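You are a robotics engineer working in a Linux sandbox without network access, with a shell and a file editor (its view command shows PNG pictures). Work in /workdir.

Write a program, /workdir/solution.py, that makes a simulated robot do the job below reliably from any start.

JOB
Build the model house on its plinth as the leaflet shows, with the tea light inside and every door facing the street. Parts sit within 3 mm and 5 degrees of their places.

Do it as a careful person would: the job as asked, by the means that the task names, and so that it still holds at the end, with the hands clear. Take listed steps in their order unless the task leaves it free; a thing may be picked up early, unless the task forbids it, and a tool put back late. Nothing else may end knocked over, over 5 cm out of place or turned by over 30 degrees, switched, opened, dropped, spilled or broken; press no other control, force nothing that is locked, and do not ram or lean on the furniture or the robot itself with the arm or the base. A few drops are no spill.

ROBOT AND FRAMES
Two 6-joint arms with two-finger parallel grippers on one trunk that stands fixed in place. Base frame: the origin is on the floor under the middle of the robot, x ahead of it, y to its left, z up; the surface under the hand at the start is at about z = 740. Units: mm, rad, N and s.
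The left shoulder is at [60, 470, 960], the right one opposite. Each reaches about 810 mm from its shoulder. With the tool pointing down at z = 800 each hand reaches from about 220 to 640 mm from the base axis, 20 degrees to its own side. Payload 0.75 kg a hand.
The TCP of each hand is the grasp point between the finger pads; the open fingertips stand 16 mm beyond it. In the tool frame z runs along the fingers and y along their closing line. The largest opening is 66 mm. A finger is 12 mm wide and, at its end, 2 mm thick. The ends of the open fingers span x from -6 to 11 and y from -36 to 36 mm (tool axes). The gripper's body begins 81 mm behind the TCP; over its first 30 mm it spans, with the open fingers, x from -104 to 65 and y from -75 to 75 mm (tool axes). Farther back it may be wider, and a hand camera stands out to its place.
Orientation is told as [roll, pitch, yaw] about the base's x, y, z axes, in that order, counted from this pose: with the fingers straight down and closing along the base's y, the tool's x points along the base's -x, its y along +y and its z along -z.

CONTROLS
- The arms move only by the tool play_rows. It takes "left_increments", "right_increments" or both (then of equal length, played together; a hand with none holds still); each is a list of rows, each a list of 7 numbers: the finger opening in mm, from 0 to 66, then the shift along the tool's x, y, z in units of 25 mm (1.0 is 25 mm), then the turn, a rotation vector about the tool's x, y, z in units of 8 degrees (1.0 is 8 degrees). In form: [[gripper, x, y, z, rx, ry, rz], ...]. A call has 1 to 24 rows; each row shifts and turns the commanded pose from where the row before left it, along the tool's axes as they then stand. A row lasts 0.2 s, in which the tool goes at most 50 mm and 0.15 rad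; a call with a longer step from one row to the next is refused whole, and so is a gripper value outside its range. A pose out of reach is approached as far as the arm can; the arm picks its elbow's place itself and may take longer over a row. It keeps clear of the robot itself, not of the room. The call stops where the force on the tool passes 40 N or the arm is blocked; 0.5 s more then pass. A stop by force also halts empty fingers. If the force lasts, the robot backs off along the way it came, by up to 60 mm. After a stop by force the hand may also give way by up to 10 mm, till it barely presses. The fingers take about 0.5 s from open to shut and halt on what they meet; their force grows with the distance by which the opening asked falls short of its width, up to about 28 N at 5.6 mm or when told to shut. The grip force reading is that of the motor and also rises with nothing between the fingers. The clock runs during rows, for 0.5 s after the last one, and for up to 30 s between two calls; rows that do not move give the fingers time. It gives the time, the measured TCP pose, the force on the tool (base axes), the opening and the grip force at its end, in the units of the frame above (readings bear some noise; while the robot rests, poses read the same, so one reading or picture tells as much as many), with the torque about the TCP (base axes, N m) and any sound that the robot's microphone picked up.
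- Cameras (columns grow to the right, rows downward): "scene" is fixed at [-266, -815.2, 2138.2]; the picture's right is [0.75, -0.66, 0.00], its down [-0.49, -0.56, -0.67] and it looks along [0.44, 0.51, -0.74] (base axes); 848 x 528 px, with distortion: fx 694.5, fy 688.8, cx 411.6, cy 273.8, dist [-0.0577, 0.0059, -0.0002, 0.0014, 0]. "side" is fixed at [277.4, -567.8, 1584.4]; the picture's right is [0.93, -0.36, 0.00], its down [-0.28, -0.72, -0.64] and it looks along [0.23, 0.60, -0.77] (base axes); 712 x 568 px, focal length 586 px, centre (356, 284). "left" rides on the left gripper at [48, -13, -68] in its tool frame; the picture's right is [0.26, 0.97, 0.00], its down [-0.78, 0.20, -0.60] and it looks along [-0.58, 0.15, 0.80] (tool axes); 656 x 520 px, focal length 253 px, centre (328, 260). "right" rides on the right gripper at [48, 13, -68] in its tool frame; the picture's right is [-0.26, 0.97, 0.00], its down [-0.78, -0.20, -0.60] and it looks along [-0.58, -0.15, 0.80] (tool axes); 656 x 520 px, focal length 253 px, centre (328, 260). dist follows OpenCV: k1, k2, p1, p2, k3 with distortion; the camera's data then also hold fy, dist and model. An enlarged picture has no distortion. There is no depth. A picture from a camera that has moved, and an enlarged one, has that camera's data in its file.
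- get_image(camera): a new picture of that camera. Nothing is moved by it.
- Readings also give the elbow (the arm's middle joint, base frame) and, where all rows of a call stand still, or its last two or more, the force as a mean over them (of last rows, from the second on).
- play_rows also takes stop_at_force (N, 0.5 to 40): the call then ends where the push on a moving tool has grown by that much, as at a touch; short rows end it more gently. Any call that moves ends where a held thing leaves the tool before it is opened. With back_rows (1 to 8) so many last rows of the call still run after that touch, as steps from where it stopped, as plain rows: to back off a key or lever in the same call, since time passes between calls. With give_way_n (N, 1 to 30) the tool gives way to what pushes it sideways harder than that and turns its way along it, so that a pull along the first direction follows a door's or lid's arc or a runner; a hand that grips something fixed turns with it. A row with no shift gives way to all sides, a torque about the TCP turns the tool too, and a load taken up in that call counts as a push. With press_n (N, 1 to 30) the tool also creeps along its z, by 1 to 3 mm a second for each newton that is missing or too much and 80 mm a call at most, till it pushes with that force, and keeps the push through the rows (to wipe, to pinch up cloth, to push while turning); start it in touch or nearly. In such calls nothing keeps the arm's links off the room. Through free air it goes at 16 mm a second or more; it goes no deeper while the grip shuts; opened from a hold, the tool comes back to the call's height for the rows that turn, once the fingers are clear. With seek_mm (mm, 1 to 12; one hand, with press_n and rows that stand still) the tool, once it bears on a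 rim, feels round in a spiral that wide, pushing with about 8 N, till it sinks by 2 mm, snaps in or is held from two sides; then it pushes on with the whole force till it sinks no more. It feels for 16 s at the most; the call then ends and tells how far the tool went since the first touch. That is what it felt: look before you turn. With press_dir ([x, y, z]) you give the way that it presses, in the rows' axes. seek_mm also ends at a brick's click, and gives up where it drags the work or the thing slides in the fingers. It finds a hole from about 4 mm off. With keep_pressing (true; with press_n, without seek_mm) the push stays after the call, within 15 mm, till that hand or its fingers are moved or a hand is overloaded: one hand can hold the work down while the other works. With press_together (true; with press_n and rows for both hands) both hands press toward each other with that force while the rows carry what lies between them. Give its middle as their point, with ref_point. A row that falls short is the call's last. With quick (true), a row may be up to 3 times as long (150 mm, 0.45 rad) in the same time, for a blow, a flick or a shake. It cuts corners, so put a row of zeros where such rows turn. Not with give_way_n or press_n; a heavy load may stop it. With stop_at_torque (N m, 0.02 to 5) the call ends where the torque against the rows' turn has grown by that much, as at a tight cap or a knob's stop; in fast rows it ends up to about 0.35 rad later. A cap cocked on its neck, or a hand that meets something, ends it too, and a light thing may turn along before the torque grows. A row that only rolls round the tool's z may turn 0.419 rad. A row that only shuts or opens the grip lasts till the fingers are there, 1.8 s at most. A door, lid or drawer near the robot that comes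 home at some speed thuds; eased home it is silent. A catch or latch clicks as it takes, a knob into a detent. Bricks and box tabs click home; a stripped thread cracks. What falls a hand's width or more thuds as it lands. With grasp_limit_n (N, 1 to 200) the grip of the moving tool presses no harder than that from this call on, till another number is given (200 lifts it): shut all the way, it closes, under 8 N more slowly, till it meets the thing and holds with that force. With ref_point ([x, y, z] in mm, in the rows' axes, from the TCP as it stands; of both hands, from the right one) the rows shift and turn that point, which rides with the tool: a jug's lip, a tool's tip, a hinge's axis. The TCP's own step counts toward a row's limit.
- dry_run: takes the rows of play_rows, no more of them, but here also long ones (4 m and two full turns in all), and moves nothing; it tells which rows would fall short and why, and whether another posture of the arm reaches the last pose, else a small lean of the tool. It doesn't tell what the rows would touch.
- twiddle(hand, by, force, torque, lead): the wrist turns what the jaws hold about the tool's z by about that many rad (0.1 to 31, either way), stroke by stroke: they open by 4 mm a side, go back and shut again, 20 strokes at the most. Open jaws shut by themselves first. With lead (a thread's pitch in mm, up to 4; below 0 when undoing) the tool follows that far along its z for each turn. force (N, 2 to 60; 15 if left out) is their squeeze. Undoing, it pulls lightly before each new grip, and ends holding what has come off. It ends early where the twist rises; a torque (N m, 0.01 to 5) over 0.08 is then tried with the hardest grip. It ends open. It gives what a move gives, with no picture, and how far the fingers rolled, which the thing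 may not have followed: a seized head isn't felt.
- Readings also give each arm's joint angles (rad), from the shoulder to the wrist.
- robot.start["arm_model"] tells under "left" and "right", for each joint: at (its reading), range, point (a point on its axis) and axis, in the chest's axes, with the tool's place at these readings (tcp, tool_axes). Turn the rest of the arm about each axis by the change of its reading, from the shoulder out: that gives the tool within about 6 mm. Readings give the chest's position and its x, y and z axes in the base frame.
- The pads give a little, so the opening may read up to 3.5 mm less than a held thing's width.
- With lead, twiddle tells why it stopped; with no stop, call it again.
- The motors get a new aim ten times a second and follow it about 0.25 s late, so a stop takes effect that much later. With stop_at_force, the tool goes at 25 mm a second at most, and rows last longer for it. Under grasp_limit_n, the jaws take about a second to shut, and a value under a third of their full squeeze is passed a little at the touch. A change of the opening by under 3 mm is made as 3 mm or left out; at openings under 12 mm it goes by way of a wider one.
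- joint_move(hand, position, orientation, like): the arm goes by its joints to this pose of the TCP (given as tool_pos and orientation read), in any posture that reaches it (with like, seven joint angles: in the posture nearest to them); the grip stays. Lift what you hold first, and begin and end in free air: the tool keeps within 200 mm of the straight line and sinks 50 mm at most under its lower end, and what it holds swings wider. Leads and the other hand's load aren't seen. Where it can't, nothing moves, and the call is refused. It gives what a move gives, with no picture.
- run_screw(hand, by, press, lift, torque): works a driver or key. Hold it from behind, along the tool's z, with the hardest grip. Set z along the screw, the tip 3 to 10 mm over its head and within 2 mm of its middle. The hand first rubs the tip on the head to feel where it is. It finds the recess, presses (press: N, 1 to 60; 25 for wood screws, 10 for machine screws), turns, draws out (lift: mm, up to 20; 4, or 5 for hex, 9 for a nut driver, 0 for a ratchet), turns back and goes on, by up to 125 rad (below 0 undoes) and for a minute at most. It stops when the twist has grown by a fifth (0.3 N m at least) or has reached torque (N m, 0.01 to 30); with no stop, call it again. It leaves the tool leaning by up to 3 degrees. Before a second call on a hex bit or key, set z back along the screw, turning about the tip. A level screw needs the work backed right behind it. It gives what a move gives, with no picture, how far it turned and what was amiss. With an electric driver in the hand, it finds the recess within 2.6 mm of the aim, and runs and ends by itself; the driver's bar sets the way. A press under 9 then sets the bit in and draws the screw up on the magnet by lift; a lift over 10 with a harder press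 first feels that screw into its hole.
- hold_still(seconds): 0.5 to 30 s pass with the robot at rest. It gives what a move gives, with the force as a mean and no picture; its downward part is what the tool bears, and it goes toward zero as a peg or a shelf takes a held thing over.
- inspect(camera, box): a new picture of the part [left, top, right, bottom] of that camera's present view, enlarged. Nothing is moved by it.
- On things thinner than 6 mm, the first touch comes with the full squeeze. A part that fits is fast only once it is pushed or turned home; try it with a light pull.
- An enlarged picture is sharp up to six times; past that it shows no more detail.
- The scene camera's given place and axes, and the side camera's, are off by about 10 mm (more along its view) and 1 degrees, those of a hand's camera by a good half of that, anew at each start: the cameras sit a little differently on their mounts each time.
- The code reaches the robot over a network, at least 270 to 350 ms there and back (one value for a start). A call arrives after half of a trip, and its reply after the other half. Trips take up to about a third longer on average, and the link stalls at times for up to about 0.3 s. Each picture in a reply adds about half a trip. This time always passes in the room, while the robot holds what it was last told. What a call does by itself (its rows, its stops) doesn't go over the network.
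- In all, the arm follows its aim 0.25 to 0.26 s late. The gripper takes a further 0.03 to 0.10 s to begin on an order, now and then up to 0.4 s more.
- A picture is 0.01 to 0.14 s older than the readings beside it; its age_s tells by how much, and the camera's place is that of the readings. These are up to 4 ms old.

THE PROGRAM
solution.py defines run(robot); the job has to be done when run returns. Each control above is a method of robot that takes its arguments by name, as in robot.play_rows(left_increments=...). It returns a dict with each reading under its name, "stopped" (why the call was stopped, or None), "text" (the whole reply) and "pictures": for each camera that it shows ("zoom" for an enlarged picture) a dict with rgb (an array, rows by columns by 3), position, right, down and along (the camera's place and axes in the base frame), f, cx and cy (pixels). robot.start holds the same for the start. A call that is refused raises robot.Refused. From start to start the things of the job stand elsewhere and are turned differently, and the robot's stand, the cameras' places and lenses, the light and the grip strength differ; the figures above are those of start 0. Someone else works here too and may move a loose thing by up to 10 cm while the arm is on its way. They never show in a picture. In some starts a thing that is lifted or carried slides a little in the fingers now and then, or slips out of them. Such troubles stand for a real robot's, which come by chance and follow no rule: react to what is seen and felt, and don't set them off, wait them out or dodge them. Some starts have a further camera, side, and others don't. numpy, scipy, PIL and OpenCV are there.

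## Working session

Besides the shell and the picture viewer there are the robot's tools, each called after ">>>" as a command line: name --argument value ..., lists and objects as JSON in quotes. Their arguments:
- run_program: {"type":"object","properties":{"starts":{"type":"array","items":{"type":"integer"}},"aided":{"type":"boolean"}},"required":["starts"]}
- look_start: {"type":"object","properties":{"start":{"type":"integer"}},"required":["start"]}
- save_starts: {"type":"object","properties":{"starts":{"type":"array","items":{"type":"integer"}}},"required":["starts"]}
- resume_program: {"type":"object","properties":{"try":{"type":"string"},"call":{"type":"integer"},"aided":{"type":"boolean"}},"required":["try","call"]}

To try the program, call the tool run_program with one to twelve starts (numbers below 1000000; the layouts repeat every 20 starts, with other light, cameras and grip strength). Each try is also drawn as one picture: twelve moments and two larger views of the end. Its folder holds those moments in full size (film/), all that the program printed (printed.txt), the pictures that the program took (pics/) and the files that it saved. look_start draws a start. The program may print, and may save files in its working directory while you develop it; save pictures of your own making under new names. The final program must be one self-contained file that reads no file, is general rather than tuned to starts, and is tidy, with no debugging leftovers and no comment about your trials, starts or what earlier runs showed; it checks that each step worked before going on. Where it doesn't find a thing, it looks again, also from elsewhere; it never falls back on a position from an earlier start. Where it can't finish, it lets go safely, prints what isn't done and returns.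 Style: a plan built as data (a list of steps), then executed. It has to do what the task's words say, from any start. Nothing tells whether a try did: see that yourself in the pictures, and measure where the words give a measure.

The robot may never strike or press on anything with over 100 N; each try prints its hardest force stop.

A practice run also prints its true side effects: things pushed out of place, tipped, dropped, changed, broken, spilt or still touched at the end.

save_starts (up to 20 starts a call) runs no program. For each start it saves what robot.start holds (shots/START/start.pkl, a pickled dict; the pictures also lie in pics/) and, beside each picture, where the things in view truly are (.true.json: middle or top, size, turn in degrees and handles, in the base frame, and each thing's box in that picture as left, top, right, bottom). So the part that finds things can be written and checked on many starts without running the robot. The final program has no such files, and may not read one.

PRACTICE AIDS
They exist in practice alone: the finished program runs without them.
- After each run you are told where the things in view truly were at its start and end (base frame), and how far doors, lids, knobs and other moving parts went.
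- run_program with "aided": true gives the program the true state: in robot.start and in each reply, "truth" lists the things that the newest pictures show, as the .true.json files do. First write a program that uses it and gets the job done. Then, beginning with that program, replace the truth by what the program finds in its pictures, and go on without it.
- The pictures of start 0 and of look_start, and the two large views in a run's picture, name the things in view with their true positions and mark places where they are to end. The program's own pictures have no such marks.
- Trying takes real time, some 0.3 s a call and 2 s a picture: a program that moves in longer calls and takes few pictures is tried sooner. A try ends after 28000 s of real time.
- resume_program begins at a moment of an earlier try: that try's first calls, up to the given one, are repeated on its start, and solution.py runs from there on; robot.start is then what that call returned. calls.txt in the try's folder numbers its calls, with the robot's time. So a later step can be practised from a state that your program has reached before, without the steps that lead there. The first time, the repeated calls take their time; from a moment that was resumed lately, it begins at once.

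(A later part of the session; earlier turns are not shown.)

```bash
cd /workdir; wc -l src/*.py dev/*.py; ls runs runs/009_start10
```

```text
    79 src/a_base.py
    55 src/a_colour.py
   134 src/b_mesh.py
   180 src/c_fit.py
   101 src/d_kin.py
   206 src/e_parts.py
   165 src/e_search.py
    66 src/f_room.py
   233 src/g_arm.py
   110 src/h_site.py
   129 src/i_plan.py
    21 src/j_steps.py
   265 src/k_build.py
    16 dev/a1.py
     3 dev/build.py
    17 dev/c1.py
     9 dev/c2.py
    17 dev/c3.py
    28 dev/c4.py
    17 dev/c5.py
    19 dev/common.py
     8 dev/crop.py
    16 dev/d1.py
    15 dev/d2.py
    13 dev/d3.py
     7 dev/d4.py
     7 dev/d5.py
    16 dev/e1.py
    20 dev/e2.py
    35 dev/e3.py
    27 dev/e4.py
    17 dev/e5.py
     8 dev/e6.py
    72 dev/explib.py
    11 dev/f1.py
    15 dev/f2.py
    50 dev/fitdims.py
     6 dev/g1.py
    21 dev/g2.py
    10 dev/g3.py
    40 dev/g4.py
    20 dev/kin.py
    26 dev/l1.py
    38 dev/l2.py
    29 dev/l3.py
    26 dev/lab.py
    63 dev/log.py
    13 dev/mont.py
    29 dev/p1.py
    11 dev/p2.py
    17 dev/s1.py
    12 dev/s2.py
    32 dev/s3.py
    10 dev/s4.py
     9 dev/s5.py
    84 dev/shapes0.py
    11 dev/t1.py
    15 dev/t2.py
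     8 dev/v1.py
  2737 total
runs:
002_start0
003_start0
004_start0
005_start0
005_start13
005_start8
006_start0
007_start0
007_start1
007_start2
007_start3
007_start4
007_start5
007_start6
007_start7
007_start8
007_start9
008_start1
008_start10
008_start11
008_start12
008_start14
008_start15
008_start5
008_start9
009_start0
009_start10

runs/009_start10:
calls.txt
film
film.png
log.pkl
notes.txt
pics
printed.txt
solution.py
```

```bash
cd /workdir; cat src/a_base.py src/g_arm.py
```

```text
"""Builds the model house on its plinth, guided by the two hand cameras."""

import itertools
from collections import namedtuple
from functools import cache, cached_property

import cv2
import numpy as np
from scipy.spatial import ConvexHull
from scipy.spatial.transform import Rotation

# ----------------------------------------------------------------------------------------------
# Rigid motions, as 4 x 4 matrices. Lengths are in mm.
# ----------------------------------------------------------------------------------------------

DEG = np.pi / 180
X, Y, Z = np.eye(3)
RANDOM = np.random.default_rng(0)


def shift(x=0.0, y=0.0, z=0.0):
    pose = np.eye(4)
    pose[:3, 3] = x, y, z
    return pose


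def turn(axis, angle):
    """The turn about axis 0, 1 or 2."""
    i, j = (axis + 1) % 3, (axis + 2) % 3
    pose = np.eye(4)
    pose[i, i] = pose[j, j] = np.cos(angle)
    pose[j, i] = np.sin(angle)
    pose[i, j] = -pose[j, i]
    return pose


def frame(position, axes):
    pose = shift(*position)
    pose[:3, :3] = axes
    return pose


def inv(pose):
    return frame(-pose[:3, :3].T @ pose[:3, 3], pose[:3, :3].T)


def apply(pose, points):
    return np.asarray(points, float) @ pose[:3, :3].T + pose[:3, 3]


def nudged(pose, step):
    """The pose shifted by step[:3] and turned about its own origin by step[3:], in base axes."""
    turned = cv2.Rodrigues(np.array(step[3:], float))[0] @ pose[:3, :3]
    return frame(pose[:3, 3] + step[:3], turned)


def gap(pose, other):
    """The step that nudges the other pose onto this one."""
    spin = Rotation.from_matrix(pose[:3, :3] @ other[:3, :3].T).as_rotvec()
    return np.concatenate([pose[:3, 3] - other[:3, 3], spin])


def apart(pose, other):
    """Distance and angle between two poses."""
    step = gap(pose, other)
    return np.linalg.norm(step[:3]), np.linalg.norm(step[3:])


def heading(pose):
    return np.arctan2(pose[1, 0] - pose[0, 1], pose[0, 0] + pose[1, 1])


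def unit(vectors):
    return vectors / np.maximum(np.linalg.norm(vectors, axis=-1, keepdims=True), 1e-9)


def spread(mm, degrees):
    """Standard deviations of a pose; each argument is one number or three."""
    return np.concatenate([np.broadcast_to(mm, 3), np.broadcast_to(degrees, 3) * DEG])
# ----------------------------------------------------------------------------------------------
# Moving an arm and taking pictures with it
# ----------------------------------------------------------------------------------------------

SHOULDER_LIFT = np.array([0.0, -1, 0, 0, 0, 0])
JOINT_PLAY = np.array([0.009, 0.008, 0.013, 0.010, 0.005, 0.011])
PLAY_PER_REACH = np.array([0, 2.8e-5, 0, 0, 0, 0])
CLEAR_SIGHT = turn(0, 0.36)
Load = namedtuple("Load", "thing grip width")
BRISK, CAREFUL, GENTLE = 44.0, 14.0, 6.0


class Mishap(Exception):
    """A step did not go as planned."""


class Arm:
    def __init__(self, robot, hand):
        self.robot, self.hand = robot, hand
        self.side = 1 if hand == "left" else -1
        self.link = Linkage(robot.start, hand)
        self.asked, self.load, self.paving = WIDEST, None, USUAL_PAVING
        self.read(robot.start)
        self.anchor()

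    def read(self, reply):
        self.joints = self.link.joints_read(tool_reading(reply, self.hand))
        self.opening = reply[self.hand + "_opening"]

    @property
    def tool(self):
        return self.link.tool(self.joints)

    @property
    def holding(self):
        return self.load is not None and max(0.6, self.load.width - 6) < self.opening < self.load.width + 5

    def play_widths(self):
        return JOINT_PLAY + PLAY_PER_REACH * np.hypot(*forward(self.joints)[:2, 3])

    def anchor(self):
        """Takes it that the arm is told to be where it is."""
        self.command = self.joints
        self.lag = np.outer([-0.5, 0.5], self.play_widths())

    def send(self, commands):
        """Plays one row for each set of joint angles."""
        for first in range(0, len(commands), 24):
            rows = []
            for command in commands[first:first + 24]:
                step = inv(forward(self.command)) @ forward(command)
                spin = Rotation.from_matrix(step[:3, :3]).as_rotvec()
                rows.append([float(value) for value in (self.asked, *step[:3, 3] / 25, *spin / (8 * DEG))])
                self.command = command
            reply = self.robot.play_rows(**{self.hand + "_increments": rows})
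            self.read(reply)
            if reply["stopped"] or "out of reach" in reply["text"]:
                self.anchor()
                raise Mishap(f"the {self.hand} arm stopped: {reply['stopped'] or 'out of reach'}")

    def set_fingers(self, opening):
        self.asked = float(np.clip(opening, 0, WIDEST))
        self.send([self.command] * 2)

    def glide(self, stops, pace):
        """Goes through the stops in joint space, leading each joint by the lag that its friction causes."""
        corners, start, here, lag = [self.command], self.joints, self.joints, self.joints - self.command
        ways = np.zeros(6)
        for stop in stops:
            way = np.sign(stop - here) * (np.abs(stop - here) > [6e-4, 1.5e-3, 2.5e-3, 3e-3, 2.5e-3, 4e-3])
            lag = np.select([way > 0, way < 0], self.lag, lag)
            ways = np.where(way != 0, way, ways)
            corners += [here - lag, np.where(way != 0, stop, here) - lag]
            here = np.where(way != 0, stop, here)
        self.send(paced(corners, pace))
        self.learn_lag(ways, self.joints - start)

    def learn_lag(self, ways, moved):
        lag, widths = self.joints - self.command, self.play_widths()
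        for joint in np.flatnonzero(ways):
            pushed, way = int(ways[joint] < 0), ways[joint]
            if abs(moved[joint]) > 0.04:
                self.lag[:, joint] = lag[joint]
                self.lag[1 - pushed, joint] += way * widths[joint]
            elif moved[joint] * way < 6e-4:
                self.lag[pushed, joint] = lag[joint] - way * 8e-4
            else:
                self.lag[pushed, joint] += 0.7 * (lag[joint] - self.lag[pushed, joint])
        self.lag = np.array([np.minimum(self.lag[0], lag), np.maximum(self.lag[1], lag)])

    def slide(self, goal, pace=CAREFUL):
        """Takes the tool straight to the goal."""
        start = self.tool
        step = gap(goal, start)
        count = int(np.linalg.norm(step[:3]) / 20) + 1
        stops = self.link.joints_for(np.array([nudged(start, step * (i + 1) / count) for i in range(count)]))
        self.glide(within_reach(stops), pace)

    def settle(self, goal, tolerance):
        """Brings the tool to the goal, correcting till it is within the tolerance (twice that in height)."""
        self.slide(shift(z=3) @ goal, GENTLE)
        for _ in range(4):
            self.slide(goal, GENTLE)
            if np.linalg.norm(gap(goal, self.tool)[:3] * [1, 1, 0.5]) < tolerance:
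                break

    def offset(self, pose):
        """Where the held part is, counted from this pose."""
        return (self.tool @ self.load.grip - pose)[:3, 3]

    def lower(self, pose, heights, tolerance):
        """Brings the held part down to the heights over this pose, and there into line with it.

        It goes only downward, since the shoulder's play is widest when it turns back.
        """
        goal = pose @ inv(self.load.grip)
        for height in heights:
            self.slide(shift(z=min(height, self.offset(pose)[2])) @ goal, GENTLE)
        for _ in range(5):
            off = self.offset(pose)
            if np.hypot(*off[:2]) < tolerance:
                break
            self.slide(shift(z=off[2]) @ goal, GENTLE)
        return np.hypot(*self.offset(pose)[:2]) < 3 * tolerance

    def press(self, pose, push):
        """Lowers the held part to the pose, aiming deeper by the push (mm). Gives the height that is left."""
        lag, height = self.lag.copy(), self.offset(pose)[2]
        for _ in range(4):
            self.slide(shift(z=max(-push, height - 6)) @ pose @ inv(self.load.grip), GENTLE)
            before, height = height, self.offset(pose)[2]
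            if height < 1.2 + max(0, -push) or before - height < 0.3:
                break
        now = self.joints - self.command
        self.lag = np.array([np.minimum(lag[0], now), np.maximum(lag[1], now)])
        return height

    def bare_cloud(self, opening):
        return gripper_cloud(opening, [self.link.true_mount[:3, 3]])

    def cloud(self):
        """The gripper with what it holds."""
        points, extra = self.bare_cloud(self.opening)
        if self.load:
            held = apply(self.load.grip, self.load.thing.shape.points[::2])
            points, extra = np.concatenate([points, held]), np.concatenate([extra, np.zeros(len(held))])
        return points, extra

    def route(self, goal, things):
        """The stops of a way to the goal that clears the things: as low as is safe, else as clear as can be."""
        cloud, ends = self.cloud(), (self.joints, goal)
        tools = [self.link.tool(joints) for joints in ends]
        wanted = min(20, *(clearance(cloud, [tool], things) - 1 for tool in tools))
        best = -np.inf, None
        for height, fold in itertools.product((0, 120, 170, 220, 280, 340), (0, 0.5)):
            raised = [joints + SHOULDER_LIFT * max(0, TABLE_HEIGHT + height - tool[2, 3])
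                      / np.hypot(*forward(joints)[:2, 3]) for joints, tool in zip(ends, tools)]
            middle = np.mean(raised, 0) + fold * np.array([0, -0.7, 1, 0, 0, 0])
            stops = [raised[0], middle, raised[1], goal]
            room = clearance(cloud, [self.link.tool(joints) for joints in paced([self.joints, *stops], 20)], things)
            high = clearance(cloud, [self.link.tool(joints) for joints in paced(stops[:3], 20)], things)
            if room >= wanted and high >= 20:
                return stops
            best = max(best, (min(room - wanted, high - 20), stops), key=lambda rated: rated[0])
        if best[0] < -15:
            raise Mishap(f"the {self.hand} arm finds no clear way")
        return best[1]

    def travel(self, goal, things):
        self.glide(self.route(goal, things), BRISK)

    def viewpoint(self, target, sight, things):
        """Joint angles that show the target clear of the fingers, as nearly as can be from this sight.

        A sight is azimuth, dip, range and roll, as for the right arm; the left one mirrors it.
        """
        changes = sorted(itertools.product(range(-2, 3), repeat=4), key=lambda change: np.dot(change, change))
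        cameras = [shift(*target) @ turn(2, -self.side * azimuth * DEG) @ turn(1, (90 + dip) * DEG)
                   @ shift(z=-distance) @ turn(2, (90 - self.side * roll) * DEG) @ inv(CLEAR_SIGHT)
                   for azimuth, dip, distance, roll in sight + np.array(changes) * (15, 10, 30, 20)]
        tools = np.array(cameras) @ inv(self.link.true_mount)
        joints, cloud = self.link.joints_for(tools), self.cloud()
        for index in np.flatnonzero(workable(joints, 0.15)):
            if clearance(cloud, tools[index][None], things) >= 15:
                return joints[index]
        raise Mishap(f"the {self.hand} camera finds no viewpoint")

    def snap(self, points=None, margin=0.0):
        """A picture, enlarged as far as it still holds the points with a margin (mm) around them."""
        camera = self.robot.start["pictures"][self.hand]
        box = zoom_box(View(camera, self.link.camera(self.joints)), points, margin)
        if box:
            picture = self.robot.inspect(camera=self.hand, box=box)["pictures"]["zoom"]
        else:
            picture = self.robot.get_image(camera=self.hand)["pictures"][self.hand]
        joints = self.link.joints_read(camera_reading(picture) @ inv(self.link.mount))
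        screens = [(FINGER_SCREEN, inv(self.link.true_mount) @ seat) for seat in finger_seats(self.opening)]
        view = View(picture, self.link.camera(joints), screens=screens, paving=self.paving)
        view.joints = joints
        return view


def within_reach(joints):
    return np.clip(joints, LEAST - [0, 0, 0.15, 0.1, 0.15, 0.05], MOST + 0.02)


def paced(corners, pace):
    """Joint angles, one set a row, along the corners; the tool speeds up to the pace (mm a row) and slows again."""
    fine = np.concatenate([np.linspace(a, b, int(np.abs(b - a).max() / 0.05) + 2)[1:]
                           for a, b in zip([corners[0], *corners], corners)])
    poses = np.array([forward(joints) for joints in fine])
    shifts = np.linalg.norm(np.diff(poses[:, :3, 3], axis=0), axis=1)
    spins = np.linalg.norm(np.diff(poses[:, :3, :3], axis=0), axis=(1, 2)) / np.sqrt(2)
    effort = np.concatenate([[0], np.cumsum(np.maximum(shifts, 310 * spins) / pace + 1e-9)])
    for count in itertools.count(1):
        speeds = np.minimum(np.minimum(np.arange(count) + 1, count - np.arange(count)) / 2.5, 1)
        if speeds.sum() >= effort[-1]:
            break
    marks = np.cumsum(speeds) * effort[-1] / speeds.sum()
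    return np.column_stack([np.interp(marks, effort, angles) for angles in fine.T])


def zoom_box(view, points, margin):
    if points is None:
        return None
    pixels, depth = view.project(points)
    border = (margin * view.f / np.maximum(depth, 20))[:, None]
    low, high = np.clip((pixels - border).min(0), 0, view.size), np.clip((pixels + border).max(0), 0, view.size)
    share = max(0.2, *(high - low) / view.size)
    if share > 0.85:
        return None
    corner = np.clip((low + high - share * view.size) / 2, 0, (1 - share) * view.size)
    return [int(value) for value in (*corner, *(corner + share * view.size))]
```

```bash
cd /workdir; cat src/j_steps.py src/k_build.py
```

```text
# ----------------------------------------------------------------------------------------------
# The leaflet's steps
# ----------------------------------------------------------------------------------------------

# The part goes on an earlier one, at seat in that one's frame. It comes in from entry (counted from the seat),
# and is guided by what it goes into over the last depth mm.
Step = namedtuple("Step", "title part on seat entry depth push slack", defaults=(1.0, 3.5))
STEPS = [
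    Step("tea light", "tea light", "plinth", HOUSE_SITE, (0, 0, 24), 5),
    Step("shop", "shop storey", "plinth", HOUSE_SITE, (0, 0, 24), 8),
    Step("lower floor", "floor", "shop", (0, 0, 40), (0, 0, 20), 6),
    Step("teal storey", "teal storey", "lower floor", (0, 0, 11), (0, 0, 24), 8),
    Step("lower trough", "trough", "lower floor", (-52, 0, 11), (-6, 0, 26), 11, push=-1.0),
    Step("upper floor", "floor", "teal storey", (0, 0, 40), (0, 0, 20), 6),
    Step("pink storey", "pink storey", "upper floor", (0, 0, 11), (0, 0, 24), 8),
    Step("upper trough", "trough", "upper floor", (-52, 0, 11), (-6, 0, 26), 11, push=-1.0),
    Step("roof", "roof", "pink storey", (0, 0, 40), (0, 0, 20), 6),
    Step("stair hut", "hut", "roof", (BAY, 0, 11), (0, 0, 24), 8),
    Step("water tank", "tank", "roof", (-BAY, 0, 11), (-6, 0, 24), 8),
    Step("street lamp", "lamp", "plinth", LAMP_HOLE - 14 * Z, (0, 0, 30), 14, slack=45),
]
# ----------------------------------------------------------------------------------------------
# Carrying the steps out
# ----------------------------------------------------------------------------------------------

TRIES_PER_STEP = 12


class Builder:
    def __init__(self, robot):
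        self.arms = {hand: Arm(robot, hand) for hand in ("right", "left")}
        self.site = Site(self.arms)
        self.built, self.lost = {}, []
        self.working = self.arms["left"]

    # -- Looking around

    def park(self, arm):
        arm.travel(arm.link.joints_for(frame([330, arm.side * 330, 1020], FINGERS_DOWN)), self.site.obstacles())

    def use(self, arm):
        """Clears the other arm away."""
        if self.working not in (arm, None):
            self.park(self.working)
        self.working = arm
        return arm

    def survey(self, middle, half):
        arm = self.use(self.arms["left" if middle[1] > self.site.plinth.middle[1] + 50 else "right"])
        return self.site.survey(arm, middle, half)

    def explore(self):
        site, areas = self.site, []
        for arm in self.arms.values():
            site.calibrate(self.use(arm))
            areas.append(self.survey(apply(site.plinth.pose, [15, arm.side * 255, -PLINTH_HEIGHT]), 185))
        self.built["plinth"] = site.plinth
        self.lost = [(name, None) for name in site.census([step.part for step in STEPS], areas)]
        for area in areas:
            site.census(["board"], [area])
        for lamp in site.parts:
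            if lamp.name == "lamp" and lamp.pose[2, 2] > 0.98:
                site.note_holder(lamp, min(areas, key=lambda area: abs(area.low + area.high - 2 * lamp.middle)[1]).views)
        site.unexplored = []

    def lose(self, part):
        self.site.parts.remove(part)
        self.lost.append((part.name, part.middle))

    def seek_lost(self):
        """Looks for the lost parts where they were last, then all over the table."""
        plinth = self.site.plinth
        places = [(np.array([*last[:2], TABLE_HEIGHT]), 140) for _, last in self.lost if last is not None]
        places += [(apply(plinth.pose, [x, y, -PLINTH_HEIGHT]), 170)
                   for x, y in ((0, 0), (-180, -120), (15, -270), (-180, 120), (15, 270))]
        for middle, half in places:
            if self.lost:
                missing = self.site.census([name for name, _ in self.lost], [self.survey(middle, half)])
                self.lost = [(name, None) for name in missing]

    # -- Picking up

    def pick(self, part, transfer):
        """Grasps and lifts the part. Gives False if a close look shows that it does not lie as was thought."""
        arm, grasp, site = self.use(transfer.arm), transfer.grasp, self.site
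        arm.asked = WIDEST
        arm.travel(arm.link.joints_for(backed(skewed(part.pose @ grasp.tool, transfer.skew))), site.obstacles())
        thought = part.pose
        if not self.look_closely(arm, part):
            self.lose(part)
            return False
        if displacement(part.kind, part.pose, thought) > 10:
            return False
        tool = skewed(part.pose @ grasp.tool, transfer.skew)
        room, arm.asked = best_opening(arm, tool, grasp.width, part, site.obstacles(but=part))
        if room < LEAST_ROOM / 2:
            return False
        arm.slide(backed(tool, 22))
        arm.settle(tool, min(room / 2, 1.5))
        arm.set_fingers(0)
        arm.load = Load(part, inv(skewed(arm.tool, -transfer.skew)) @ part.pose, grasp.width)
        site.parts.remove(part)
        if arm.holding:
            arm.slide(shift(z=40) @ arm.tool)
        if not arm.holding:
            part.failed_grasps.append(grasp.tool)
            raise Mishap(f"the {part.name} was not caught")
        return True

    def look_closely(self, arm, part):
        """Corrects the part's pose from a picture. Gives False if it is not there."""
        search = self.site.search(part, arm.snap(part.corners, 25))
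        seen = search.near(part.pose, spread(8, 12))
        if seen:
            part.pose = nearest_twin(part.kind, search.right_way_round(seen, 1.04).pose, part.pose)
        return bool(seen)

    # -- Putting down

    def look_in_hand(self, arm, around=()):
        """Corrects the grip from a picture of the held part and of the things around."""
        part, grip, _ = arm.load
        part.pose = arm.tool @ grip
        view = arm.snap(np.concatenate([part.corners, *(thing.corners for thing in around)]), 10)
        seen = self.site.search(part, view).near(part.pose, spread(6, 15)) if arm.holding else None
        if not seen:
            raise Mishap(f"the {part.name} is not seen in the hand")
        part.pose = nearest_twin(part.kind, seen.pose, part.pose)
        arm.load = arm.load._replace(grip=inv(arm.link.tool(view.joints)) @ part.pose)
        return view

    def bring(self, arm, pose):
        """Takes the held part over this pose, and straight down to it."""
        part, grip, _ = arm.load
        below = [thing.corners[:, 2].max() for thing in self.site.things if thing.name != "surround"
                 and np.linalg.norm((thing.middle - pose[:3, 3])[:2]) < 90]
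        rise = max(0, max(below, default=0) + 15 - pose[2, 3])
        arm.travel(arm.link.joints_for(shift(z=rise + 8) @ pose @ inv(grip)), self.site.obstacles())
        arm.slide(pose @ inv(grip))

    def let_go(self, arm):
        """Opens the fingers as far as there is room, and draws back."""
        part, grip, width = arm.load
        part.pose = arm.tool @ grip
        arm.load = None
        arm.set_fingers(best_opening(arm, arm.tool, width, part, self.site.obstacles())[1])
        self.site.parts.append(part)
        away = backed(arm.tool)
        arm.glide(arm.link.joints_for(np.array([backed(arm.tool, 20), away])), CAREFUL)
        return part

    def set_down(self, arm, pose):
        self.bring(arm, shift(z=22) @ pose)
        self.look_in_hand(arm)
        arm.lower(pose, [7], 3)
        arm.press(pose, 0.5)
        self.let_go(arm)

    def seat(self, arm, step, twin):
        """Puts the held part in its place, looking afresh and trying again if it meets a rim."""
        support = self.built[step.on]
        for attempt in range(4):
            entry = shift(*step.entry) @ shift(*step.seat) @ twin
            if attempt:
                arm.slide(shift(z=step.entry[2] + 6) @ support.pose @ shift(*step.seat) @ twin @ inv(arm.load.grip))
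                arm.slide(support.pose @ entry @ inv(arm.load.grip))
            else:
                self.bring(arm, support.pose @ entry)
            view = self.look_in_hand(arm, [support])
            goal = self.as_reached(arm, view, support) @ shift(*step.seat) @ twin
            if arm.lower(goal, [step.depth + 7, step.depth + 2.5], 0.6) and arm.press(goal, step.push) < 3:
                break
        else:
            raise Mishap(f"the {step.title} does not go in")
        self.let_go(arm)

    def as_reached(self, arm, view, support):
        """Where the support is by the arm's own reckoning, going by the view of it and of all that is built."""
        reckoned, held = view.pose, arm.load.thing
        loose = support is not self.site.plinth
        support.believe(spread((0.6, 0.6, 0.1), (0.1, 0.1, 0.6)) if loose else None)
        for reach in 2.0, 0.7:
            view.believe(spread(1.0, 0.2))
            view.expected = reckoned
            held.pose = view.pose @ inv(arm.link.true_mount) @ arm.load.grip
            fit([view], list(self.built.values()), [held], reach, 0.2)
        return reckoned @ inv(view.pose) @ support.believe(None).pose

    def check_seated(self, arm, step, part):
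        """Looks at the part; if it sits in its place, it counts as built."""
        if not self.look_closely(arm, part):
            self.lose(part)
            return False
        goal = self.built[step.on].pose @ shift(*step.seat)
        off = gap(nearest_twin(part.kind, part.pose, goal), goal)
        if np.linalg.norm(off[:3]) > 2.4 or np.linalg.norm(off[3:5]) > 3 * DEG or abs(off[5]) > step.slack * DEG:
            return False
        part.pose = nudged(goal, np.clip(off, -spread(0.5, 0.7), spread(0.5, 0.7)) * [1, 1, 0, 0, 0, 1])
        self.built[step.title] = part
        return True

    # -- One step

    def loose_parts(self):
        return [part for part in self.site.parts if part not in self.built.values()]

    def next_move(self, step):
        """The part to move next for this step, and how: the step's own, or one that is in its way."""
        site, goal = self.site, self.built[step.on].pose @ shift(*step.seat)
        goals, loose = [goal @ twin for twin in twins(KINDS[step.part])], self.loose_parts()
        for ignored in (), loose:
            plans = [(part, plan_transfer(site, part, goals, ignored)) for part in loose if part.name == step.part]
            part, transfer = min(plans, key=lambda plan: plan[1].cost if plan[1] else np.inf)
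            if transfer and not ignored:
                return part, transfer
        if transfer:
            tools = [skewed(part.pose @ transfer.grasp.tool, transfer.skew), transfer.pose @ transfer.grasp.tool]
            cloud = transfer.arm.bare_cloud(transfer.grasp.width + 10)
            rooms = {other: clearance(cloud, [*tools, *map(backed, tools)], [other], table=False)
                     for other in loose if other is not part}
            for other in sorted(rooms, key=rooms.get):
                aside = plan_transfer(site, other, resting_places(site, other, STAGES[::-1]))
                if aside and rooms[other] < ROOM_ENOUGH:
                    return other, aside._replace(final=False)
        raise Mishap(f"no way is found to move the {step.part}")

    def advance(self, step):
        """Makes one move toward the step."""
        if not any(part.name == step.part for part in self.loose_parts()):
            self.seek_lost()
            if not any(part.name == step.part for part in self.loose_parts()):
                raise Mishap(f"the {step.part} is not found")
        part, transfer = self.next_move(step)
        goal = self.built[step.on].pose @ shift(*step.seat)
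        if not self.pick(part, transfer):
            return
        if transfer.final:
            self.seat(transfer.arm, step, inv(goal) @ transfer.pose)
            self.check_seated(transfer.arm, step, part)
        else:
            self.set_down(transfer.arm, transfer.pose)

    def recover(self):
        """After a mishap: puts down what is still held, or gives it up for lost, and lifts the hand."""
        arm = self.working
        if arm.holding:
            part, grip, _ = arm.load
            arm.slide(shift(z=35) @ arm.tool)
            poses = np.array(resting_places(self.site, part))
            pose = poses[(posture_costs(arm, poses @ inv(grip)) - 2 * poses[:, 2, 2]).argmin()]
            self.bring(arm, shift(z=22) @ pose)
            arm.lower(pose, [7], 3)
            arm.press(pose, 0.5)
            self.let_go(arm)
        elif arm.load:
            part, grip, width = arm.load
            part.pose, arm.load = arm.tool @ grip, None
            self.lost.append((part.name, part.middle))
            arm.set_fingers(width + 8)
            arm.slide(backed(arm.tool))
        else:
            arm.slide(backed(arm.tool, 40))

    def carry_out(self, step):
        for _ in range(TRIES_PER_STEP):
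            try:
                self.advance(step)
            except Mishap as mishap:
                print(f"{step.title}: {mishap}")
                self.recover()
            if step.title in self.built:
                return
        raise Mishap(f"the {step.title} could not be put in place")


def run(robot):
    builder = Builder(robot)
    try:
        builder.explore()
        for step in STEPS:
            builder.carry_out(step)
    except Mishap as mishap:
        print(f"Stopped: {mishap}.")
    builder.use(None)
    undone = [step.title for step in STEPS if step.title not in builder.built]
    print(f"Not done: {', '.join(undone)}." if undone else "The house is built.")
```

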